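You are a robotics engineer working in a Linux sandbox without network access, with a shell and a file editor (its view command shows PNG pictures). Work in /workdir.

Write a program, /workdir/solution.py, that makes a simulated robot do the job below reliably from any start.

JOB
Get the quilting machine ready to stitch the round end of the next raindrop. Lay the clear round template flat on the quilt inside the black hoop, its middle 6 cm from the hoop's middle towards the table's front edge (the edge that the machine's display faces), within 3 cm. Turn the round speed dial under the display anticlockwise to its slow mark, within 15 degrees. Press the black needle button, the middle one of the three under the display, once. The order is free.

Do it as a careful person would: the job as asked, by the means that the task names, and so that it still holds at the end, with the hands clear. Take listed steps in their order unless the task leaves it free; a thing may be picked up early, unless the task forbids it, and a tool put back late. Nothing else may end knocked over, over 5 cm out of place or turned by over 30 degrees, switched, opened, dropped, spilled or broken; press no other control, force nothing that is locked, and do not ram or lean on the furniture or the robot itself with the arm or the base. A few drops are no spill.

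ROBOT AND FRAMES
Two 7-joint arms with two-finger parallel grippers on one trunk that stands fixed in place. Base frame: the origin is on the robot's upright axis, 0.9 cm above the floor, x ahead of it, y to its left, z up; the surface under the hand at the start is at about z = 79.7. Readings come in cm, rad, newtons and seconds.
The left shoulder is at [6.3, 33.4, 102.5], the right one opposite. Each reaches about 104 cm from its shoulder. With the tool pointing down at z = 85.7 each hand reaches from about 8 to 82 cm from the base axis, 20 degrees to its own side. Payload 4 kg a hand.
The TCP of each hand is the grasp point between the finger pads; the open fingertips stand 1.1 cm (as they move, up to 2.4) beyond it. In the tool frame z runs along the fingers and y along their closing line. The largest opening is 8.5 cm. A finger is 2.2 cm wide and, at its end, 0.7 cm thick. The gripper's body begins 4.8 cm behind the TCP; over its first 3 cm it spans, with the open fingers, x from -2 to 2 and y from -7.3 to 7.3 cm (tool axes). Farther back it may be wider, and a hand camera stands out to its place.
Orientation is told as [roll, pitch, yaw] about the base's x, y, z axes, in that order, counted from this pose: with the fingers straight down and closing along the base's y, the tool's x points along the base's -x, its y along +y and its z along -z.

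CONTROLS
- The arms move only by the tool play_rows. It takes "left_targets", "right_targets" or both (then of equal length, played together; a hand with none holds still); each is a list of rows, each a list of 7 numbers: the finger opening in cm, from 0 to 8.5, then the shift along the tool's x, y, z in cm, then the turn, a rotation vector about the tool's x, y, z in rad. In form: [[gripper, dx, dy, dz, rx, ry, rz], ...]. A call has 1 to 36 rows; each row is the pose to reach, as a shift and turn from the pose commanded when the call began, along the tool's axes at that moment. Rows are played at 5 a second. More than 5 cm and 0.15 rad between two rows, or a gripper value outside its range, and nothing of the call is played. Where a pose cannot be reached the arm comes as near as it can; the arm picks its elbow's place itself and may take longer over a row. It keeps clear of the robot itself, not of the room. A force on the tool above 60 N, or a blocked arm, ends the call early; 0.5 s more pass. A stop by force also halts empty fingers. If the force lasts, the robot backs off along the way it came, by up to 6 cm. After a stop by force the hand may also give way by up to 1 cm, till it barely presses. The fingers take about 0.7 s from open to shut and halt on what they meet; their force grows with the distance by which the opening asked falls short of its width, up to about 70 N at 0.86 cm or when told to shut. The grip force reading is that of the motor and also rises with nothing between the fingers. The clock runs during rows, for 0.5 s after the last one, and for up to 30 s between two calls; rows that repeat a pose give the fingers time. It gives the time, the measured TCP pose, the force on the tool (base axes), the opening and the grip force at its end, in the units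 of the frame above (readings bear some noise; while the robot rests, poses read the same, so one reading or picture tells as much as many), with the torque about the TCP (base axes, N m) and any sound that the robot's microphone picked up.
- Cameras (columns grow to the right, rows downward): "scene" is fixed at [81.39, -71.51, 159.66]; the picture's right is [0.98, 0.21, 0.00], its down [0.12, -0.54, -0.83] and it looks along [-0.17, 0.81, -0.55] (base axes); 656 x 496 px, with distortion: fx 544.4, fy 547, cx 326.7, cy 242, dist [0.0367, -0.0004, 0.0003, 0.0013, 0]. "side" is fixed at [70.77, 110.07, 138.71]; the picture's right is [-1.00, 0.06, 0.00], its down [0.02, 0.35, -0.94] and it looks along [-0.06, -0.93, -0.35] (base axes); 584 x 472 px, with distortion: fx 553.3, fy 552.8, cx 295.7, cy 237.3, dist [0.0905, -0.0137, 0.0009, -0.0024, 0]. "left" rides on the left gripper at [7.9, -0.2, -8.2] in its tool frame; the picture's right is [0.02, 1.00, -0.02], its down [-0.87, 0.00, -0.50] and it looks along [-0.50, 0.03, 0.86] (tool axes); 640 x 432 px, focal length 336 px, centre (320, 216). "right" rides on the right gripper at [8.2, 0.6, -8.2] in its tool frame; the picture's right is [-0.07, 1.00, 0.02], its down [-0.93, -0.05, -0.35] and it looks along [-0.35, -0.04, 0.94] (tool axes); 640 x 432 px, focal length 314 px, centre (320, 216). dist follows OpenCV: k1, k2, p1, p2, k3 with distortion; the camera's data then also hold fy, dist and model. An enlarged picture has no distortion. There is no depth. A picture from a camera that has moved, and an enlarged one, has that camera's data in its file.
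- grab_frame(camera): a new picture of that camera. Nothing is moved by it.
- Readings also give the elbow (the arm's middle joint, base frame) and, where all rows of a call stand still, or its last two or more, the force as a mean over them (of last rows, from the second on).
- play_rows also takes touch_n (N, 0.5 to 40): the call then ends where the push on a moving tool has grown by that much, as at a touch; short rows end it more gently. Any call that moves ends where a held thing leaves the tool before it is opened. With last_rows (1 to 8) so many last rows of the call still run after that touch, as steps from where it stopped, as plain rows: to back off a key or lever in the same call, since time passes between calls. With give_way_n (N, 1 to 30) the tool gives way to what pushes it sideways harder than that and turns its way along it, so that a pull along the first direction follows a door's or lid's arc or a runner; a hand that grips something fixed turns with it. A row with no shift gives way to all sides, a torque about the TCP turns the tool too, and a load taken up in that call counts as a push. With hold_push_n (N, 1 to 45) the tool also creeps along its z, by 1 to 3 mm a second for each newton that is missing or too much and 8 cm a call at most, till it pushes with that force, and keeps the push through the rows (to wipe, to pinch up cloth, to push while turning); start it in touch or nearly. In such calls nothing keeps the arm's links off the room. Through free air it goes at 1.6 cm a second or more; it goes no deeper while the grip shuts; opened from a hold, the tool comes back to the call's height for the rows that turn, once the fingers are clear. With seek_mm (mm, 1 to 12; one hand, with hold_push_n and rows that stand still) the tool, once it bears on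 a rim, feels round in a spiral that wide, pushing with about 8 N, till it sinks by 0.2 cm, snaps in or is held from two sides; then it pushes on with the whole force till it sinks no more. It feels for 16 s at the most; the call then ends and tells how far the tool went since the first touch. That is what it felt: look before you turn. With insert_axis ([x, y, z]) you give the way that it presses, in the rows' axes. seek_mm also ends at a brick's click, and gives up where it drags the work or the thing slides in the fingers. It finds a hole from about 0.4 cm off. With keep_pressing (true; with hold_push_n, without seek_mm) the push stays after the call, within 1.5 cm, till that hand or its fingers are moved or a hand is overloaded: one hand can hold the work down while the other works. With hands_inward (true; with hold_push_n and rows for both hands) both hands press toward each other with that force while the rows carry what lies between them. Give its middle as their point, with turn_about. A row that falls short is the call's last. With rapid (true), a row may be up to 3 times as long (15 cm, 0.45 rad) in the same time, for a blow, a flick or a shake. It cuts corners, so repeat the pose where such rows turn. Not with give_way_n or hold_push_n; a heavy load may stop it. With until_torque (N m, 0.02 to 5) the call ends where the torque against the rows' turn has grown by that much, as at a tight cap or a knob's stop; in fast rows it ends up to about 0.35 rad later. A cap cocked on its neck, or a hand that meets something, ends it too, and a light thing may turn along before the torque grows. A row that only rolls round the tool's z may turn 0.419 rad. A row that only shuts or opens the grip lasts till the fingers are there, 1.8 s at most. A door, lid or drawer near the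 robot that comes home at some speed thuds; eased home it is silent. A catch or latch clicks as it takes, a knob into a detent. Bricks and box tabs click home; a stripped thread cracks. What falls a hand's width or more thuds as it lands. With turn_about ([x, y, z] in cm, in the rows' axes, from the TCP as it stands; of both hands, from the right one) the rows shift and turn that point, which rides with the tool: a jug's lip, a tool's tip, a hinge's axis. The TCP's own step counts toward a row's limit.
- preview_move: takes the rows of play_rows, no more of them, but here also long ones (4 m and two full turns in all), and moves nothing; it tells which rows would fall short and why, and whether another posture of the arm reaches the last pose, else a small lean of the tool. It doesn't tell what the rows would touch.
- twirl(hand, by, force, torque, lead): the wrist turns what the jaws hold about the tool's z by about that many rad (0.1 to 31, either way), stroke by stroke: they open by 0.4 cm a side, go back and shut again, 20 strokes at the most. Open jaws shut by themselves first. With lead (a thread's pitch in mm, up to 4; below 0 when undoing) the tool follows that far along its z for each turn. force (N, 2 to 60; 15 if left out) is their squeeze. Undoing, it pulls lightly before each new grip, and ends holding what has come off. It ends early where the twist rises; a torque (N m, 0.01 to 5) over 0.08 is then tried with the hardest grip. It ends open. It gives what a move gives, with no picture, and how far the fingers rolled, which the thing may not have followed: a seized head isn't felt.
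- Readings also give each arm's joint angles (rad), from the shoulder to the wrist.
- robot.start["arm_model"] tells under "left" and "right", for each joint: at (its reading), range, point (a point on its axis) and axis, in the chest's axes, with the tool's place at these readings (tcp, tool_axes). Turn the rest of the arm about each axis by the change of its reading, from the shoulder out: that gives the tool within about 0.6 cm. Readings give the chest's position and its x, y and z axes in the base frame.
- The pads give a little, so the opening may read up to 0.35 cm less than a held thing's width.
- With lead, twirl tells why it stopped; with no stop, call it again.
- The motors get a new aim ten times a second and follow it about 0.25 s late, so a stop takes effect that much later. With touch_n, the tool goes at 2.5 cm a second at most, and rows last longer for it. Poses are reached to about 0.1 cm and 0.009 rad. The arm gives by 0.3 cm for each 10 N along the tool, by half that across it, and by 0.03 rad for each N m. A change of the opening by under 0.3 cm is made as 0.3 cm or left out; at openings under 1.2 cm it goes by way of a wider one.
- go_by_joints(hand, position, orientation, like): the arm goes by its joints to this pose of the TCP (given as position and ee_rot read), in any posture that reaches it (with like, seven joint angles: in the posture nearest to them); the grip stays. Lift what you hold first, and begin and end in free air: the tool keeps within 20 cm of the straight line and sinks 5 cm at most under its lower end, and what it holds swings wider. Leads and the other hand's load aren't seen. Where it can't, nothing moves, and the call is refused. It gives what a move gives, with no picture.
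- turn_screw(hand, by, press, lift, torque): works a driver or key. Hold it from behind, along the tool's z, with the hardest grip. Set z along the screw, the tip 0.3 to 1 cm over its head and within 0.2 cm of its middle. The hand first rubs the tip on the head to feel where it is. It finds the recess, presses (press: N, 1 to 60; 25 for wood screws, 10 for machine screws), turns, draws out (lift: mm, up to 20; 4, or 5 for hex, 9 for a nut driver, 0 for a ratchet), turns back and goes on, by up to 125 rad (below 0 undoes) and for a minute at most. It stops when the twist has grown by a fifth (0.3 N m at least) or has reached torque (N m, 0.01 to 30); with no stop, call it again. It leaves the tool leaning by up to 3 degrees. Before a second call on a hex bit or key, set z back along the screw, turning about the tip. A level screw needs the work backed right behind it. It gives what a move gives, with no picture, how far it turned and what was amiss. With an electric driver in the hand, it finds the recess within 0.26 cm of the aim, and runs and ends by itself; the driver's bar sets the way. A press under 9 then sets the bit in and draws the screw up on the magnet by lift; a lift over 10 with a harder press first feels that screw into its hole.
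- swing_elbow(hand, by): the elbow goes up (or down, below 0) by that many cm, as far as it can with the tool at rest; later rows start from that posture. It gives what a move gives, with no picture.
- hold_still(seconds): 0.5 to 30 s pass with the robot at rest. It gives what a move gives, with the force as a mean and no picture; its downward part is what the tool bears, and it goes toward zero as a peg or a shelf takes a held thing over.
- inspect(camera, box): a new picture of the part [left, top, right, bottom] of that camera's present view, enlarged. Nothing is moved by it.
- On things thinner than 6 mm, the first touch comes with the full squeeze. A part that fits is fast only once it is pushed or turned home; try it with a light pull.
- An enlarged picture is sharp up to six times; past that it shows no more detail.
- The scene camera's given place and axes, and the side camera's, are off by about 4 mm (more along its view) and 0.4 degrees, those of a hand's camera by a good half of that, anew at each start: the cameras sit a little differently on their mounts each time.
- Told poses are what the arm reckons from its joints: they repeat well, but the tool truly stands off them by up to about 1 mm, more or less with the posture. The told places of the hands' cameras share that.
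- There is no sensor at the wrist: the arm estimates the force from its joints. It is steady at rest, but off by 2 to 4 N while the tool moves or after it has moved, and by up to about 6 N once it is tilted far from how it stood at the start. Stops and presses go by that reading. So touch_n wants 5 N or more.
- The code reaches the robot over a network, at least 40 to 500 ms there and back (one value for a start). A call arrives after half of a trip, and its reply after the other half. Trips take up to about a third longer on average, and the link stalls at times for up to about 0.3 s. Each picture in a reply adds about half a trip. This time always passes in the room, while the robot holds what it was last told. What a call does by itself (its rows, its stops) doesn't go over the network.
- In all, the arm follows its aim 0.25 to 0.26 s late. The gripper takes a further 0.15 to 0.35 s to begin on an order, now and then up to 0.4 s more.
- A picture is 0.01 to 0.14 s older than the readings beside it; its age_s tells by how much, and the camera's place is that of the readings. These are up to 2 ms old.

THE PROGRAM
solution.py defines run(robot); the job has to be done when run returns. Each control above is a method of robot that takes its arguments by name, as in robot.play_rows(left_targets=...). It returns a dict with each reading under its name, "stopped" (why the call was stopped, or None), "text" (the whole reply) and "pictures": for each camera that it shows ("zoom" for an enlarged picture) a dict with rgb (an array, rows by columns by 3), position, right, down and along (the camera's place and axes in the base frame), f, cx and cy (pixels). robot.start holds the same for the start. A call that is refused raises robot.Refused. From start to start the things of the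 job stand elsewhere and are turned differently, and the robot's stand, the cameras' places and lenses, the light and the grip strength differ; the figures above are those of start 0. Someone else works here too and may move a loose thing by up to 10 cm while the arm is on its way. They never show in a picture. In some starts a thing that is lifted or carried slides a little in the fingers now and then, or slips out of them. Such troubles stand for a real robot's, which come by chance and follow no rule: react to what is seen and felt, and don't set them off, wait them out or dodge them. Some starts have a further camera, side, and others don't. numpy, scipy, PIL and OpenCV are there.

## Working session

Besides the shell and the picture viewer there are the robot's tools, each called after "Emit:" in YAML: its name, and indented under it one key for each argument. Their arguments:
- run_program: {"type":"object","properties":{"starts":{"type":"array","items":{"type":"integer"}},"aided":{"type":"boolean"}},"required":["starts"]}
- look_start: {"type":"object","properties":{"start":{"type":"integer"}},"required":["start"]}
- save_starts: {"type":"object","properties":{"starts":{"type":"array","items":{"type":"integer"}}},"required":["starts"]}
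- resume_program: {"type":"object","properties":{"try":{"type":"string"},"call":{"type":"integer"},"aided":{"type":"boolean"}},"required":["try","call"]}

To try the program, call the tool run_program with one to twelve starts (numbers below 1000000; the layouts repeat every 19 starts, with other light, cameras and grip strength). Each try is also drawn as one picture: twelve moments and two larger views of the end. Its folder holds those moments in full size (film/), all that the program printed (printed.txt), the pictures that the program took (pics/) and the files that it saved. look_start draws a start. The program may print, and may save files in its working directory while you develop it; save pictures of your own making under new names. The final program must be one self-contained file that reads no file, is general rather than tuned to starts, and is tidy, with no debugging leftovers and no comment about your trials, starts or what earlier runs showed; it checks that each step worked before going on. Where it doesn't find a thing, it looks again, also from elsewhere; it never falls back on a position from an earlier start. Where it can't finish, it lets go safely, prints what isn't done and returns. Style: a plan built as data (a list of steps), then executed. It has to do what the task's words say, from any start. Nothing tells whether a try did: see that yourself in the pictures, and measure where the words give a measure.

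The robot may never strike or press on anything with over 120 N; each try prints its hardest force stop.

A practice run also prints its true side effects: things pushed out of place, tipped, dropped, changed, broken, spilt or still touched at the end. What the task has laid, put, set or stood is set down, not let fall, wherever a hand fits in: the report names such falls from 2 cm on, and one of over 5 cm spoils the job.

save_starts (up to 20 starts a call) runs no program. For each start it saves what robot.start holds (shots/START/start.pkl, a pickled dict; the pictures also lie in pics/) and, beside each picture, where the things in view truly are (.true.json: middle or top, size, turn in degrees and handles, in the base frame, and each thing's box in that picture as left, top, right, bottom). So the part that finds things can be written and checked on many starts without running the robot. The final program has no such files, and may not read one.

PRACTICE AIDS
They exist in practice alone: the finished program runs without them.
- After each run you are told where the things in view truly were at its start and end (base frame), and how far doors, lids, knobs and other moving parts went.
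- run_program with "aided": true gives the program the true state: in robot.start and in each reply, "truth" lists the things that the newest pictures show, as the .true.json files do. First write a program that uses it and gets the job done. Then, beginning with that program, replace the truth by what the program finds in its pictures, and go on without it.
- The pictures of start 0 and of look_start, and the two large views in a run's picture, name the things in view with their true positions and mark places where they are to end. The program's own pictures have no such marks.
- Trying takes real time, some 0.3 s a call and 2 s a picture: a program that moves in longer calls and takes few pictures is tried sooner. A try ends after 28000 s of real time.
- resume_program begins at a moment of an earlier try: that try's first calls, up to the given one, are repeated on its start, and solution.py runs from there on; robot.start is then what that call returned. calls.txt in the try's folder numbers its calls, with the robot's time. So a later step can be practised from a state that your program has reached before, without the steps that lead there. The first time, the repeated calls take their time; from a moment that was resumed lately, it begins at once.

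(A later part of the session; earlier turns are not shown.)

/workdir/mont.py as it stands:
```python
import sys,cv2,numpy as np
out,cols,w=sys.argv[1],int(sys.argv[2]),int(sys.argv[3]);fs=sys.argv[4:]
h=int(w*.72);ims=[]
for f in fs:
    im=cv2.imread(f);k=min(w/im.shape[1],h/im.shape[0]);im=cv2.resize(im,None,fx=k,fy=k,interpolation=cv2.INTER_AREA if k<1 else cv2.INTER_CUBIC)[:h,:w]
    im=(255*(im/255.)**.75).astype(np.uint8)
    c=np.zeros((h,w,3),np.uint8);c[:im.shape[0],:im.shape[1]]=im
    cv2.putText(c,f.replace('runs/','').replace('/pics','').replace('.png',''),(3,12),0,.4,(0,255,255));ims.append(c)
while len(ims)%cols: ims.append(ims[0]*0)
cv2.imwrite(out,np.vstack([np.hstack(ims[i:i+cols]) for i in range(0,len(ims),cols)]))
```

Emit:
run_program:
  starts: [100,101,102,103,104,105,106,107,108,109,110,111]

```text
start 100: the program ran to its end; ended at 209 s after 102 calls; force stops 0; side effects: none; picture: runs/035_start100/film.png
truly, at the start (base frame, cm): round quilting template middle [48.1, 3.7, 80.8], turned -101.0 degrees; machine bed top [95.2, 5.2, 80.5], turned -95.0 degrees; speed dial middle [87.7, 5.8, 104.0], turned to 70.0 degrees (shut 0.0, open 140.0); needle up and down button middle [88.4, 5.8, 109.8], slid to -0.0 (shut 0.0, open 0.2)
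truly, at the end (base frame, cm): round quilting template middle [87.2, 5.5, 81.2], turned -115.0 degrees; machine bed top [95.2, 5.2, 80.5], turned -95.0 degrees; speed dial middle [87.7, 5.8, 104.0], turned to 0.5 degrees (shut 0.0, open 140.0); needle up and down button middle [88.4, 5.8, 109.8], slid to -0.0 (shut 0.0, open 0.2); start and stop button middle [88.7, 9.3, 109.8], slid to -0.0 (shut 0.0, open 0.2); machine lamp button middle [88.1, 2.2, 109.8], slid to -0.0 (shut 0.0, open 0.2)
truly, parts that move: speed dial turns from 0 (shut) to 140 (open) degrees: 70 at the start, 0.5 to 70 on the way, 0.5 at the end; needle up and down button slides from 0 (shut) to 2 (open) mm: -0 at the start, -0 to -0 on the way, -0 at the end; start and stop button slides from 0 (shut) to 2 (open) mm: -0 at the start, -0 to -0 on the way, -0 at the end; machine lamp button slides from 0 (shut) to 2 (open) mm: -0 at the start, -0 to -0 on the way, -0 at the end; machine power switch turns from -7 (shut) to 7 (open) degrees: 7 at the start, 7 to 7 on the way, 7 at the end; thread tension dial turns from 0 (shut) to 140 (open) degrees: 70 at the start, 70 to 70 on the way, 70 at the end; foot lifter lever turns from 0 (shut) to 50 (open) degrees: -0 at the start, -0 to -0 on the way, -0 at the end; quilting foot slides from 0 (shut) to 9 (open) mm: -0 at the start, -0 to -0 on the way, -0 at the end

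start 101: the program ran to its end; ended at 191 s after 102 calls; force stops 0; side effects: none; picture: runs/035_start101/film.png
truly, at the start (base frame, cm): round quilting template middle [38.4, 4.6, 73.5], turned -178.0 degrees; machine bed top [86.1, 7.9, 73.2], turned -90.0 degrees; speed dial middle [79.2, 7.9, 94.8], turned to 70.0 degrees (shut 0.0, open 140.0); needle up and down button middle [79.8, 7.9, 100.1], slid to -0.0 (shut 0.0, open 0.2); machine lamp button middle [79.9, 4.6, 100.1], slid to -0.0 (shut 0.0, open 0.2)
truly, at the end (base frame, cm): round quilting template middle [78.6, 7.3, 73.9], turned 171.0 degrees; machine bed top [86.1, 7.9, 73.2], turned -90.0 degrees; speed dial middle [79.2, 7.9, 94.8], turned to 0.1 degrees (shut 0.0, open 140.0); needle up and down button middle [79.8, 7.9, 100.1], slid to -0.0 (shut 0.0, open 0.2); start and stop button middle [79.8, 11.1, 100.1], slid to -0.0 (shut 0.0, open 0.2); machine lamp button middle [79.9, 4.6, 100.1], slid to -0.0 (shut 0.0, open 0.2); machine power switch middle [88.0, 11.4, 98.8], turned to 7.0 degrees (shut -7.0, open 7.0); foot lifter lever middle [91.7, 11.8, 93.0], turned to -0.0 degrees (shut 0.0, open 50.0); purple clip jaw middle [74.0, 58.4, 74.3], turned to -0.0 degrees (shut 0.0, open 29.0); thread tension dial middle [87.5, 4.2, 95.9], turned to 70.0 degrees (shut 0.0, open 140.0); binding clip middle [74.0, 58.4, 73.6], turned -172.0 degrees; needle bar middle [86.2, 7.9, 80.6], slid to 3.07 (shut 0.0, open 3.1); practice quilt square middle [70.1, -52.0, 73.5], its own corners [[58.7, -42.1, 73.6], [60.1, -63.2, 73.6], [81.3, -61.8, 73.6], [79.8, -40.7, 73.6]], 100% lying open; quilting foot middle [86.0, 9.0, 77.4], slid to -0.0 (shut 0.0, open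 0.9); quilting hoop middle [84.1, 7.5, 75.3], turned -90.0 degrees
truly, parts that move: speed dial turns from 0 (shut) to 140 (open) degrees: 70 at the start, 0.1 to 70 on the way, 0.1 at the end; needle up and down button slides from 0 (shut) to 2 (open) mm: -0 at the start, -0 to -0 on the way, -0 at the end; machine lamp button slides from 0 (shut) to 2 (open) mm: -0 at the start, -0 to -0 on the way, -0 at the end; start and stop button slides from 0 (shut) to 2 (open) mm: -0 at the start, -0 to -0 on the way, -0 at the end; machine power switch turns from -7 (shut) to 7 (open) degrees: 7 at the start, 7 to 7 on the way, 7 at the end; thread tension dial turns from 0 (shut) to 140 (open) degrees: 70 at the start, 70 to 70 on the way, 70 at the end; foot lifter lever turns from 0 (shut) to 50 (open) degrees: -0 at the start, -0 to -0 on the way, -0 at the end; handwheel turns from 0 (shut) to 360 (open) degrees: 0 at the start, 0 to 179.2 on the way, 179.2 at the end

start 102: the program ran to its end; ended at 210 s after 109 calls; force stops 0; side effects: none; picture: runs/035_start102/film.png
truly, at the start (base frame, cm): round quilting template middle [54.3, -13.0, 79.1], turned -83.0 degrees; machine bed top [94.3, -0.4, 78.8], turned -95.0 degrees; speed dial middle [86.9, 0.2, 101.7], turned to 70.0 degrees (shut 0.0, open 140.0); needle up and down button middle [87.7, 0.1, 107.4], slid to -0.0 (shut 0.0, open 0.2)
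truly, at the end (base frame, cm): round quilting template middle [85.9, -0.2, 79.5], turned -98.0 degrees; machine bed top [94.3, -0.4, 78.8], turned -95.0 degrees; speed dial middle [86.9, 0.2, 101.7], turned to 0.4 degrees (shut 0.0, open 140.0); needle up and down button middle [87.7, 0.1, 107.4], slid to -0.0 (shut 0.0, open 0.2); purple clip jaw middle [78.5, 52.4, 79.9], turned to -0.0 degrees (shut 0.0, open 29.0); binding clip middle [78.5, 52.4, 79.2], turned -112.0 degrees; start and stop button middle [88.0, 3.6, 107.4], slid to -0.0 (shut 0.0, open 0.2)
truly, parts that move: speed dial turns from 0 (shut) to 140 (open) degrees: 70 at the start, 0.4 to 70 on the way, 0.4 at the end; needle up and down button slides from 0 (shut) to 2 (open) mm: -0 at the start, -0 to -0 on the way, -0 at the end; machine lamp button slides from 0 (shut) to 2 (open) mm: -0 at the start, -0 to -0 on the way, -0 at the end; start and stop button slides from 0 (shut) to 2 (open) mm: -0 at the start, -0 to -0 on the way, -0 at the end; machine power switch turns from -7 (shut) to 7 (open) degrees: 7 at the start, 7 to 7 on the way, 7 at the end; thread tension dial turns from 0 (shut) to 140 (open) degrees: 70 at the start, 70 to 70 on the way, 70 at the end; foot lifter lever turns from 0 (shut) to 50 (open) degrees: -0 at the start, -0 to -0 on the way, -0 at the end; quilting foot slides from 0 (shut) to 9 (open) mm: -0 at the start, -0 to -0 on the way, -0 at the end

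start 103: the program ran to its end; ended at 188 s after 102 calls; force stops 0; side effects: none; picture: runs/035_start103/film.png
truly, at the start (base frame, cm): round quilting template middle [44.9, 6.1, 79.8], turned 105.0 degrees; machine bed top [89.3, 16.8, 79.6], turned -87.0 degrees; speed dial middle [81.8, 16.4, 102.8], turned to 70.0 degrees (shut 0.0, open 140.0); needle up and down button middle [82.6, 16.4, 108.5], slid to -0.0 (shut 0.0, open 0.2)
truly, at the end (base frame, cm): round quilting template middle [80.7, 16.5, 80.2], turned 84.0 degrees; machine bed top [89.3, 16.8, 79.6], turned -87.0 degrees; speed dial middle [81.8, 16.4, 102.8], turned to 0.9 degrees (shut 0.0, open 140.0); needle up and down button middle [82.6, 16.4, 108.5], slid to -0.0 (shut 0.0, open 0.2); start and stop button middle [82.4, 20.0, 108.5], slid to -0.0 (shut 0.0, open 0.2); machine lamp button middle [82.8, 12.9, 108.5], slid to -0.0 (shut 0.0, open 0.2); machine power switch middle [91.1, 20.7, 107.0], turned to 7.0 degrees (shut -7.0, open 7.0); thread tension dial middle [91.1, 12.9, 103.9], turned to 70.0 degrees (shut 0.0, open 140.0); needle bar middle [89.4, 16.9, 87.5], slid to 3.3 (shut 0.0, open 3.3); foot lifter lever middle [95.1, 21.4, 100.8], turned to -0.0 degrees (shut 0.0, open 50.0); quilting foot middle [89.1, 18.0, 84.1], slid to -0.0 (shut 0.0, open 0.9); quilting hoop middle [87.3, 16.2, 81.8], turned -87.0 degrees
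truly, parts that move: speed dial turns from 0 (shut) to 140 (open) degrees: 70 at the start, 0.9 to 70.1 on the way, 0.9 at the end; needle up and down button slides from 0 (shut) to 2 (open) mm: -0 at the start, -0 to -0 on the way, -0 at the end; machine lamp button slides from 0 (shut) to 2 (open) mm: -0 at the start, -0 to -0 on the way, -0 at the end; start and stop button slides from 0 (shut) to 2 (open) mm: -0 at the start, -0 to -0 on the way, -0 at the end; thread tension dial turns from 0 (shut) to 140 (open) degrees: 70 at the start, 70 to 70 on the way, 70 at the end; machine power switch turns from -7 (shut) to 7 (open) degrees: 7 at the start, 7 to 7 on the way, 7 at the end; foot lifter lever turns from 0 (shut) to 50 (open) degrees: -0 at the start, -0 to -0 on the way, -0 at the end; handwheel turns from 0 (shut) to 360 (open) degrees: 0 at the start, 0 to 179.2 on the way, 179.2 at the end

start 104: the program ran to its end; ended at 208 s after 100 calls; force stops 0; side effects: none; picture: runs/035_start104/film.png
truly, at the start (base frame, cm): round quilting template middle [47.7, -5.3, 73.3], turned -2.0 degrees; machine bed top [88.4, 3.6, 73.0], turned -95.0 degrees; speed dial middle [81.6, 4.1, 94.4], turned to 70.0 degrees (shut 0.0, open 140.0); needle up and down button middle [82.2, 4.0, 99.7], slid to -0.0 (shut 0.0, open 0.2); machine lamp button middle [82.0, 0.8, 99.7], slid to -0.0 (shut 0.0, open 0.2); start and stop button middle [82.5, 7.3, 99.7], slid to -0.0 (shut 0.0, open 0.2)
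truly, at the end (base frame, cm): round quilting template middle [81.5, 3.3, 73.6], turned -15.0 degrees; machine bed top [88.4, 3.6, 73.0], turned -95.0 degrees; speed dial middle [81.6, 4.1, 94.4], turned to 1.0 degrees (shut 0.0, open 140.0); needle up and down button middle [82.2, 4.0, 99.7], slid to -0.0 (shut 0.0, open 0.2); start and stop button middle [82.5, 7.3, 99.7], slid to -0.0 (shut 0.0, open 0.2); purple clip jaw middle [73.3, 53.7, 74.1], turned to -0.0 degrees (shut 0.0, open 29.0); binding clip middle [73.3, 53.7, 73.4], turned -166.0 degrees; machine lamp button middle [82.0, 0.8, 99.7], slid to -0.0 (shut 0.0, open 0.2); machine power switch middle [90.6, 6.9, 98.3], turned to 7.0 degrees (shut -7.0, open 7.0); practice quilt square middle [67.5, -54.3, 73.3], its own corners [[57.1, -43.6, 73.3], [56.7, -64.6, 73.3], [77.7, -65.0, 73.3], [78.1, -44.0, 73.3]], 100% lying open
truly, parts that move: speed dial turns from 0 (shut) to 140 (open) degrees: 70 at the start, 1 to 70 on the way, 1 at the end; needle up and down button slides from 0 (shut) to 2 (open) mm: -0 at the start, -0 to -0 on the way, -0 at the end; machine lamp button slides from 0 (shut) to 2 (open) mm: -0 at the start, -0 to -0 on the way, -0 at the end; start and stop button slides from 0 (shut) to 2 (open) mm: -0 at the start, -0 to -0 on the way, -0 at the end; machine power switch turns from -7 (shut) to 7 (open) degrees: 7 at the start, 7 to 7 on the way, 7 at the end; thread tension dial turns from 0 (shut) to 140 (open) degrees: 70 at the start, 70 to 70 on the way, 70 at the end; foot lifter lever turns from 0 (shut) to 50 (open) degrees: -0 at the start, -0 to -0 on the way, -0 at the end; handwheel turns from 0 (shut) to 360 (open) degrees: 0 at the start, 0 to 179.2 on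 the way, 179.2 at the end

start 105: the program ran to its end; ended at 277 s after 140 calls; force stops 0; side effects: none; picture: runs/035_start105/film.png
truly, at the start (base frame, cm): round quilting template middle [38.1, -1.7, 78.6], turned -141.0 degrees; machine bed top [88.0, 9.5, 78.3], turned -87.0 degrees; speed dial middle [80.6, 9.1, 101.5], turned to 70.0 degrees (shut 0.0, open 140.0); needle up and down button middle [81.3, 9.2, 107.2], slid to -0.0 (shut 0.0, open 0.2)
truly, at the end (base frame, cm): round quilting template middle [80.3, 8.7, 79.0], turned -142.0 degrees; machine bed top [88.0, 9.5, 78.3], turned -87.0 degrees; speed dial middle [80.6, 9.1, 101.5], turned to 0.5 degrees (shut 0.0, open 140.0); needle up and down button middle [81.3, 9.2, 107.2], slid to -0.0 (shut 0.0, open 0.2); start and stop button middle [81.1, 12.7, 107.2], slid to -0.0 (shut 0.0, open 0.2); machine lamp button middle [81.5, 5.7, 107.2], slid to -0.0 (shut 0.0, open 0.2); machine power switch middle [89.9, 13.4, 105.7], turned to 7.0 degrees (shut -7.0, open 7.0); foot lifter lever middle [93.8, 14.0, 99.5], turned to -0.0 degrees (shut 0.0, open 50.0); thread tension dial middle [89.7, 5.6, 102.6], turned to 70.0 degrees (shut 0.0, open 140.0); needle bar middle [88.1, 9.5, 86.2], slid to 3.3 (shut 0.0, open 3.3); quilting foot middle [87.9, 10.6, 82.8], slid to -0.0 (shut 0.0, open 0.9); quilting hoop middle [85.9, 9.0, 80.5], turned -87.0 degrees
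truly, parts that move: speed dial turns from 0 (shut) to 140 (open) degrees: 70 at the start, 0.5 to 70 on the way, 0.5 at the end; needle up and down button slides from 0 (shut) to 2 (open) mm: -0 at the start, -0 to -0 on the way, -0 at the end; machine lamp button slides from 0 (shut) to 2 (open) mm: -0 at the start, -0 to -0 on the way, -0 at the end; start and stop button slides from 0 (shut) to 2 (open) mm: -0 at the start, -0 to -0 on the way, -0 at the end; machine power switch turns from -7 (shut) to 7 (open) degrees: 7 at the start, 7 to 7 on the way, 7 at the end; thread tension dial turns from 0 (shut) to 140 (open) degrees: 70 at the start, 70 to 70 on the way, 70 at the end; foot lifter lever turns from 0 (shut) to 50 (open) degrees: -0 at the start, -0 to -0 on the way, -0 at the end; handwheel turns from 0 (shut) to 360 (open) degrees: 0 at the start, 0 to 179.2 on the way, 179.2 at the end
While trying to lay the template in the hoop: the left hand did not arrive: stopped in row 7 (left hand): the held thing left the tool; the commanded pose is now the measured one

start 106: the program ran to its end; ended at 222 s after 102 calls; force stops 0; side effects: none; picture: runs/035_start106/film.png
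truly, at the start (base frame, cm): round quilting template middle [38.5, 7.4, 78.0], turned -14.0 degrees; machine bed top [88.7, 11.9, 77.7], turned -87.0 degrees; speed dial middle [81.3, 11.6, 100.8], turned to 70.0 degrees (shut 0.0, open 140.0); needle up and down button middle [82.0, 11.6, 106.5], slid to -0.0 (shut 0.0, open 0.2); start and stop button middle [81.8, 15.1, 106.5], slid to -0.0 (shut 0.0, open 0.2)
truly, at the end (base frame, cm): round quilting template middle [80.8, 11.5, 78.4], turned -34.0 degrees; machine bed top [88.7, 11.9, 77.7], turned -87.0 degrees; speed dial middle [81.3, 11.6, 100.8], turned to 0.0 degrees (shut 0.0, open 140.0); needle up and down button middle [82.0, 11.6, 106.5], slid to -0.0 (shut 0.0, open 0.2); start and stop button middle [81.8, 15.1, 106.5], slid to -0.0 (shut 0.0, open 0.2); machine lamp button middle [82.2, 8.1, 106.5], slid to -0.0 (shut 0.0, open 0.2); machine power switch middle [90.6, 15.8, 105.0], turned to 7.0 degrees (shut -7.0, open 7.0); thread tension dial middle [90.4, 8.0, 101.9], turned to 70.0 degrees (shut 0.0, open 140.0); foot lifter lever middle [94.5, 16.3, 98.8], turned to -0.0 degrees (shut 0.0, open 50.0); needle bar middle [88.8, 11.9, 85.5], slid to 3.29 (shut 0.0, open 3.3); quilting foot middle [88.6, 13.0, 82.2], slid to -0.0 (shut 0.0, open 0.9); quilting hoop middle [86.5, 11.4, 79.9], turned -87.0 degrees
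truly, parts that move: speed dial turns from 0 (shut) to 140 (open) degrees: 70 at the start, -0 to 70 on the way, 0 at the end; needle up and down button slides from 0 (shut) to 2 (open) mm: -0 at the start, -0 to -0 on the way, -0 at the end; start and stop button slides from 0 (shut) to 2 (open) mm: -0 at the start, -0 to -0 on the way, -0 at the end; machine lamp button slides from 0 (shut) to 2 (open) mm: -0 at the start, -0 to -0 on the way, -0 at the end; machine power switch turns from -7 (shut) to 7 (open) degrees: 7 at the start, 7 to 7 on the way, 7 at the end; thread tension dial turns from 0 (shut) to 140 (open) degrees: 70 at the start, 70 to 70 on the way, 70 at the end; foot lifter lever turns from 0 (shut) to 50 (open) degrees: -0 at the start, -0 to -0 on the way, -0 at the end; handwheel turns from 0 (shut) to 360 (open) degrees: 0 at the start, 0 to 179.2 on the way, 179.2 at the end

start 107: the program ran to its end; ended at 210 s after 100 calls; force stops 0; side effects: none; picture: runs/035_start107/film.png
truly, at the start (base frame, cm): round quilting template middle [38.1, 3.9, 69.7], turned 112.0 degrees; machine bed top [83.0, 10.6, 69.4], turned -86.0 degrees; speed dial middle [76.4, 10.2, 90.1], turned to 70.0 degrees (shut 0.0, open 140.0); needle up and down button middle [77.0, 10.2, 95.1], slid to -0.0 (shut 0.0, open 0.2); start and stop button middle [76.8, 13.4, 95.1], slid to -0.0 (shut 0.0, open 0.2); machine lamp button middle [77.2, 7.1, 95.1], slid to -0.0 (shut 0.0, open 0.2)
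truly, at the end (base frame, cm): round quilting template middle [75.8, 9.7, 70.0], turned 89.0 degrees; machine bed top [83.0, 10.6, 69.4], turned -86.0 degrees; speed dial middle [76.4, 10.2, 90.1], turned to 0.9 degrees (shut 0.0, open 140.0); needle up and down button middle [77.0, 10.2, 95.1], slid to -0.0 (shut 0.0, open 0.2); start and stop button middle [76.8, 13.4, 95.1], slid to -0.0 (shut 0.0, open 0.2); machine lamp button middle [77.2, 7.1, 95.1], slid to -0.0 (shut 0.0, open 0.2); thread tension dial middle [84.6, 7.1, 91.1], turned to 70.0 degrees (shut 0.0, open 140.0); needle bar middle [83.1, 10.6, 76.4], slid to 2.94 (shut 0.0, open 3.0); quilting foot middle [82.8, 11.6, 73.4], slid to -0.0 (shut 0.0, open 0.8); quilting hoop middle [81.3, 9.9, 71.4], turned -86.0 degrees; practice quilt square middle [71.0, -47.5, 69.7], its own corners [[59.6, -38.7, 69.7], [62.1, -58.8, 69.7], [82.3, -56.2, 69.7], [79.7, -36.2, 69.7]], 100% lying open; purple clip jaw middle [71.9, 61.4, 70.4], turned to -0.0 degrees (shut 0.0, open 29.0); binding clip middle [71.8, 61.4, 69.8], turned -115.0 degrees
truly, parts that move: speed dial turns from 0 (shut) to 140 (open) degrees: 70 at the start, 0.9 to 70 on the way, 0.9 at the end; needle up and down button slides from 0 (shut) to 2 (open) mm: -0 at the start, -0 to -0 on the way, -0 at the end; start and stop button slides from 0 (shut) to 2 (open) mm: -0 at the start, -0 to -0 on the way, -0 at the end; machine lamp button slides from 0 (shut) to 2 (open) mm: -0 at the start, -0 to -0 on the way, -0 at the end; thread tension dial turns from 0 (shut) to 140 (open) degrees: 70 at the start, 70 to 70 on the way, 70 at the end; handwheel turns from 0 (shut) to 360 (open) degrees: 0 at the start, 0 to 179.1 on the way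, 179.1 at the end; quilting foot slides from 0 (shut) to 8 (open) mm: -0 at the start, -0 to -0 on the way, -0 at the end; needle bar slides from 0 (shut) to 30 (open) mm: -0 at the start, -0 to 29.4 on the way, 29.4 at the end

start 108: the program ran to its end; ended at 177 s after 92 calls; force stops 0; side effects: none; picture: runs/035_start108/film.png
truly, at the start (base frame, cm): round quilting template middle [48.6, -10.4, 70.3], turned -111.0 degrees; machine bed top [90.5, 2.2, 70.0], turned -94.0 degrees; speed dial middle [83.9, 2.6, 90.8], turned to 70.0 degrees (shut 0.0, open 140.0); needle up and down button middle [84.5, 2.6, 95.9], slid to -0.0 (shut 0.0, open 0.2)
truly, at the end (base frame, cm): round quilting template middle [83.7, 2.2, 70.7], turned -126.0 degrees; machine bed top [90.5, 2.2, 70.0], turned -94.0 degrees; speed dial middle [83.9, 2.6, 90.8], turned to 0.9 degrees (shut 0.0, open 140.0); needle up and down button middle [84.5, 2.6, 95.9], slid to -0.0 (shut 0.0, open 0.2); start and stop button middle [84.7, 5.7, 95.9], slid to -0.0 (shut 0.0, open 0.2); purple clip jaw middle [81.4, 47.4, 71.1], turned to -0.0 degrees (shut 0.0, open 29.0); binding clip middle [81.3, 47.4, 70.4], turned -101.0 degrees; machine lamp button middle [84.3, -0.6, 95.9], slid to -0.0 (shut 0.0, open 0.2)
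truly, parts that move: speed dial turns from 0 (shut) to 140 (open) degrees: 70 at the start, 0.9 to 70 on the way, 0.9 at the end; needle up and down button slides from 0 (shut) to 2 (open) mm: -0 at the start, -0 to -0 on the way, -0 at the end; machine lamp button slides from 0 (shut) to 2 (open) mm: -0 at the start, -0 to -0 on the way, -0 at the end; start and stop button slides from 0 (shut) to 2 (open) mm: -0 at the start, -0 to -0 on the way, -0 at the end; machine power switch turns from -7 (shut) to 7 (open) degrees: 7 at the start, 7 to 7 on the way, 7 at the end; thread tension dial turns from 0 (shut) to 140 (open) degrees: 70 at the start, 70 to 70 on the way, 70 at the end; foot lifter lever turns from 0 (shut) to 50 (open) degrees: -0 at the start, -0 to -0 on the way, -0 at the end; handwheel turns from 0 (shut) to 360 (open) degrees: 0 at the start, 0 to 179.1 on the way, 179.1 at the end

start 109: the program ran to its end; ended at 179 s after 94 calls; force stops 0; side effects: none; picture: runs/035_start109/film.png
truly, at the start (base frame, cm): round quilting template middle [50.0, -4.5, 81.1], turned -135.0 degrees; machine bed top [88.2, 16.5, 80.8], turned -83.0 degrees; speed dial middle [80.7, 15.6, 104.5], turned to 70.0 degrees (shut 0.0, open 140.0); needle up and down button middle [81.5, 15.7, 110.3], slid to -0.0 (shut 0.0, open 0.2)
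truly, at the end (base frame, cm): round quilting template middle [80.4, 15.1, 81.6], turned -151.0 degrees; machine bed top [88.2, 16.5, 80.8], turned -83.0 degrees; speed dial middle [80.7, 15.6, 104.5], turned to 1.0 degrees (shut 0.0, open 140.0); needle up and down button middle [81.5, 15.7, 110.3], slid to -0.0 (shut 0.0, open 0.2); start and stop button middle [81.0, 19.2, 110.3], slid to -0.0 (shut 0.0, open 0.2); machine lamp button middle [81.9, 12.1, 110.3], slid to -0.0 (shut 0.0, open 0.2); machine power switch middle [89.9, 20.6, 108.8], turned to 7.0 degrees (shut -7.0, open 7.0); thread tension dial middle [90.3, 12.6, 105.7], turned to 70.0 degrees (shut 0.0, open 140.0); foot lifter lever middle [93.9, 21.5, 102.5], turned to -0.0 degrees (shut 0.0, open 50.0); needle bar middle [88.4, 16.5, 88.9], slid to 3.37 (shut 0.0, open 3.4); quilting foot middle [88.1, 17.6, 85.4], slid to -0.0 (shut 0.0, open 1.0); quilting hoop middle [86.1, 15.8, 83.1], turned -83.0 degrees
truly, parts that move: speed dial turns from 0 (shut) to 140 (open) degrees: 70 at the start, 1 to 70 on the way, 1 at the end; needle up and down button slides from 0 (shut) to 2 (open) mm: -0 at the start, -0 to -0 on the way, -0 at the end; machine lamp button slides from 0 (shut) to 2 (open) mm: -0 at the start, -0 to -0 on the way, -0 at the end; start and stop button slides from 0 (shut) to 2 (open) mm: -0 at the start, -0 to -0 on the way, -0 at the end; machine power switch turns from -7 (shut) to 7 (open) degrees: 7 at the start, 7 to 7 on the way, 7 at the end; thread tension dial turns from 0 (shut) to 140 (open) degrees: 70 at the start, 70 to 70 on the way, 70 at the end; foot lifter lever turns from 0 (shut) to 50 (open) degrees: -0 at the start, -0 to -0 on the way, -0 at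 the end; handwheel turns from 0 (shut) to 360 (open) degrees: 0 at the start, 0 to 179.2 on the way, 179.2 at the end

start 110: the program ran to its end; ended at 182 s after 93 calls; force stops 0; side effects: none; picture: runs/035_start110/film.png
truly, at the start (base frame, cm): round quilting template middle [39.1, -2.4, 81.2], turned 62.0 degrees; machine bed top [91.6, 16.4, 80.9], turned -88.0 degrees; speed dial middle [83.9, 16.1, 105.0], turned to 70.0 degrees (shut 0.0, open 140.0); needle up and down button middle [84.7, 16.2, 110.9], slid to -0.0 (shut 0.0, open 0.2)
truly, at the end (base frame, cm): round quilting template middle [83.3, 15.8, 81.6], turned 44.0 degrees; machine bed top [91.6, 16.4, 80.9], turned -88.0 degrees; speed dial middle [83.9, 16.1, 105.0], turned to -0.0 degrees (shut 0.0, open 140.0); needle up and down button middle [84.7, 16.2, 110.9], slid to -0.0 (shut 0.0, open 0.2); start and stop button middle [84.5, 19.8, 110.9], slid to -0.0 (shut 0.0, open 0.2); machine lamp button middle [84.8, 12.5, 110.9], slid to -0.0 (shut 0.0, open 0.2); machine power switch middle [93.6, 20.4, 109.4], turned to 7.0 degrees (shut -7.0, open 7.0); thread tension dial middle [93.4, 12.3, 106.2], turned to 70.0 degrees (shut 0.0, open 140.0); needle bar middle [91.7, 16.4, 89.1], slid to 3.43 (shut 0.0, open 3.4); foot lifter lever middle [97.7, 20.9, 102.9], turned to -0.0 degrees (shut 0.0, open 50.0); quilting foot middle [91.5, 17.6, 85.6], slid to -0.0 (shut 0.0, open 1.0); quilting hoop middle [89.2, 16.1, 83.3], turned -88.0 degrees
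truly, parts that move: speed dial turns from 0 (shut) to 140 (open) degrees: 70 at the start, 0 to 70 on the way, -0 at the end; needle up and down button slides from 0 (shut) to 2 (open) mm: -0 at the start, -0 to -0 on the way, -0 at the end; machine lamp button slides from 0 (shut) to 2 (open) mm: -0 at the start, -0 to -0 on the way, -0 at the end; start and stop button slides from 0 (shut) to 2 (open) mm: -0 at the start, -0 to -0 on the way, -0 at the end; thread tension dial turns from 0 (shut) to 140 (open) degrees: 70 at the start, 70 to 70 on the way, 70 at the end; machine power switch turns from -7 (shut) to 7 (open) degrees: 7 at the start, 7 to 7 on the way, 7 at the end; foot lifter lever turns from 0 (shut) to 50 (open) degrees: -0 at the start, -0 to -0 on the way, -0 at the end; handwheel turns from 0 (shut) to 360 (open) degrees: 0 at the start, 0 to 179.2 on the way, 179.2 at the end

start 111: the program ran to its end; ended at 181 s after 92 calls; force stops 0; side effects: none; picture: runs/035_start111/film.png
truly, at the start (base frame, cm): round quilting template middle [36.8, -11.0, 71.0], turned -94.0 degrees; machine bed top [87.3, -2.0, 70.8], turned -96.0 degrees; speed dial middle [80.6, -1.3, 91.8], turned to 70.0 degrees (shut 0.0, open 140.0); machine lamp button middle [80.9, -4.6, 97.0], slid to -0.0 (shut 0.0, open 0.2)
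truly, at the end (base frame, cm): round quilting template middle [80.5, -2.0, 71.4], turned -111.0 degrees; machine bed top [87.3, -2.0, 70.8], turned -96.0 degrees; speed dial middle [80.6, -1.3, 91.8], turned to 0.6 degrees (shut 0.0, open 140.0); needle up and down button middle [81.2, -1.4, 97.0], slid to -0.0 (shut 0.0, open 0.2); purple clip jaw middle [76.0, 50.8, 71.8], turned to -0.0 degrees (shut 0.0, open 29.0); binding clip middle [76.0, 50.8, 71.2], turned -147.0 degrees; start and stop button middle [81.5, 1.8, 97.0], slid to -0.0 (shut 0.0, open 0.2); machine lamp button middle [80.9, -4.6, 97.0], slid to -0.0 (shut 0.0, open 0.2); practice quilt square middle [65.8, -58.6, 71.0], its own corners [[55.7, -47.8, 71.1], [55.0, -68.4, 71.1], [75.7, -69.2, 71.1], [76.4, -48.6, 71.1]], 100% lying open
truly, parts that move: speed dial turns from 0 (shut) to 140 (open) degrees: 70 at the start, 0.6 to 70.1 on the way, 0.6 at the end; machine lamp button slides from 0 (shut) to 2 (open) mm: -0 at the start, -0 to -0 on the way, -0 at the end; machine power switch turns from -7 (shut) to 7 (open) degrees: 7 at the start, 7 to 7 on the way, 7 at the end; thread tension dial turns from 0 (shut) to 140 (open) degrees: 70 at the start, 70 to 70 on the way, 70 at the end; foot lifter lever turns from 0 (shut) to 50 (open) degrees: -0 at the start, -0 to -0 on the way, -0 at the end; handwheel turns from 0 (shut) to 360 (open) degrees: 0 at the start, 0 to 179.1 on the way, 179.1 at the end; quilting foot slides from 0 (shut) to 8 (open) mm: -0 at the start, -0 to -0 on the way, -0 at the end; needle bar slides from 0 (shut) to 30 (open) mm: -0 at the start, -0 to 30 on the way, 30 at the end
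```

```bash
cd /workdir && cat cp.py; for s in 100 102; do echo == $s; grep -n -i "click" runs/035_start$s/calls.txt | cut -c1-200; sed -n 15,36p runs/035_start$s/calls.txt | cut -c1-130; ls runs/035_start$s/pics | grep zoom; done
```

```text
import sys,subprocess
from dialv import runpics
# cp.py cols width run:call,call ...
fs=[]
for a in sys.argv[3:]:
    d,cs=a.split(':');P={l.split()[0][1:]:f for f,l,r in runpics('runs/'+d)};fs+=[P[c] for c in cs.split(',')] if cs else list(P.values())
subprocess.run(['python3','mont.py','pics/m.png',sys.argv[1],sys.argv[2]]+fs)
== 100
15 43.6 s play_rows
16 43.9 s grab_frame
17 46.8 s play_rows
18 47.0 s grab_frame
19 48.6 s play_rows
20 50.4 s play_rows
21 52.9 s play_rows
22 54.2 s play_rows
23 55.9 s play_rows
24 56.1 s inspect
25 58.2 s play_rows
26 58.4 s inspect
27 61.0 s play_rows
28 62.8 s play_rows
29 66.3 s play_rows
30 67.5 s play_rows
31 69.4 s play_rows
32 69.7 s inspect
33 71.8 s play_rows
34 72.0 s inspect
35 74.3 s play_rows
36 76.2 s play_rows
030_zoom.json
030_zoom.png
033_zoom.json
033_zoom.png
040_zoom.json
040_zoom.png
043_zoom.json
043_zoom.png
053_zoom.json
053_zoom.png
== 102
15 42.3 s play_rows
16 42.5 s grab_frame
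17 45.3 s play_rows
18 45.4 s grab_frame
19 47.3 s play_rows
20 49.0 s play_rows
21 51.5 s play_rows
22 52.7 s play_rows
23 54.4 s play_rows
24 54.6 s inspect
25 56.4 s play_rows
26 56.6 s inspect
27 58.5 s play_rows
28 60.2 s play_rows
29 63.6 s play_rows
30 64.7 s play_rows
31 66.6 s play_rows
32 66.8 s inspect
33 68.7 s play_rows
34 68.9 s inspect
35 70.9 s play_rows
36 72.5 s play_rows
030_zoom.json
030_zoom.png
032_zoom.json
032_zoom.png
040_zoom.json
040_zoom.png
043_zoom.json
043_zoom.png
053_zoom.json
053_zoom.png
```

View /workdir/runs/035_start105/film.png

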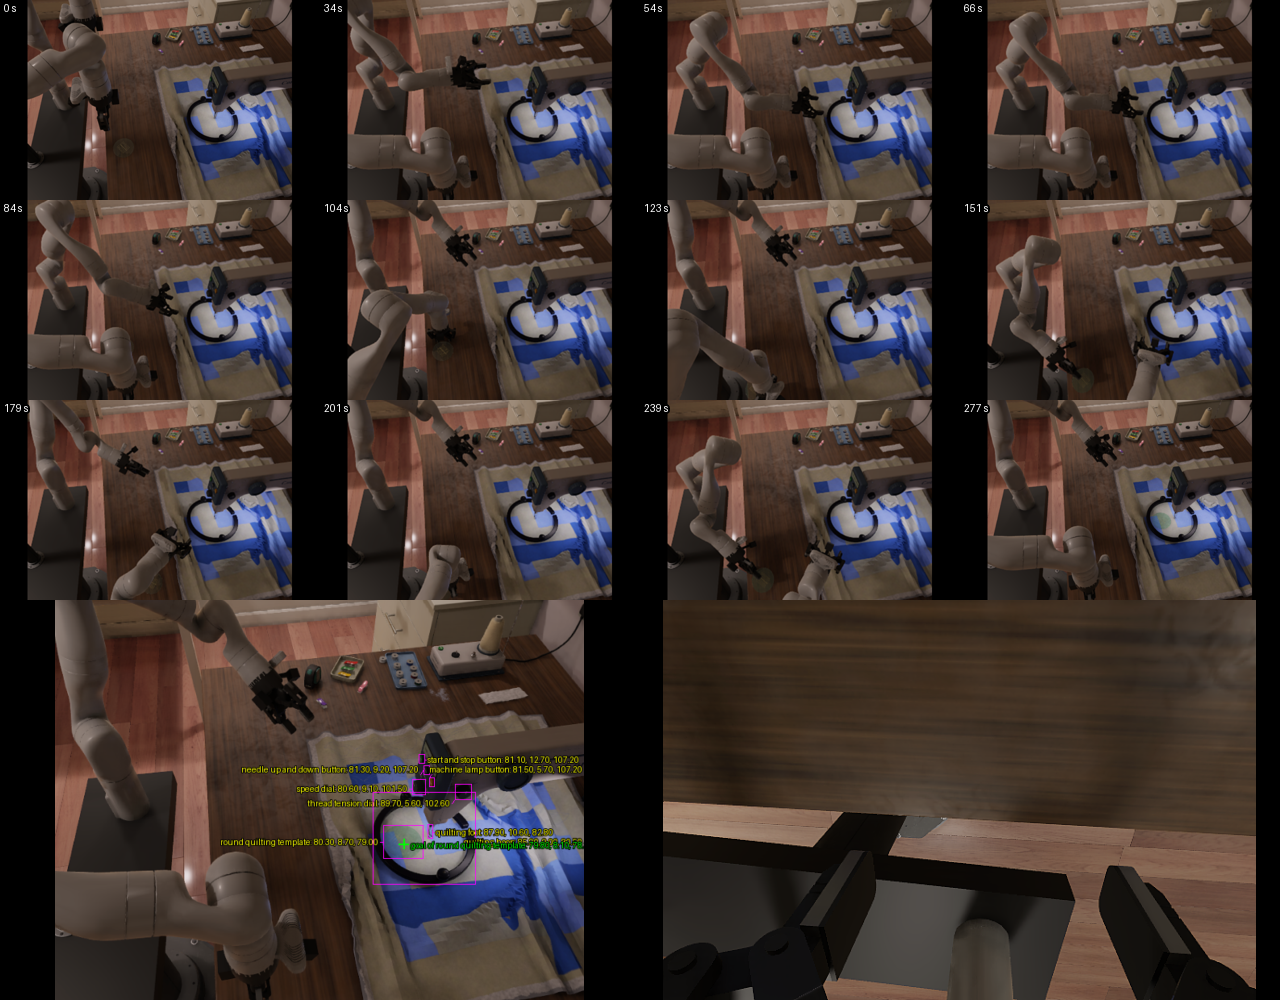

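```bash
cd /workdir && python3 mont.py pics/m.png 4 320 runs/035_start100/pics/030_zoom.png runs/035_start100/pics/040_zoom.png runs/035_start102/pics/030_zoom.png runs/035_start102/pics/040_zoom.png
```

```text
(no output)
```

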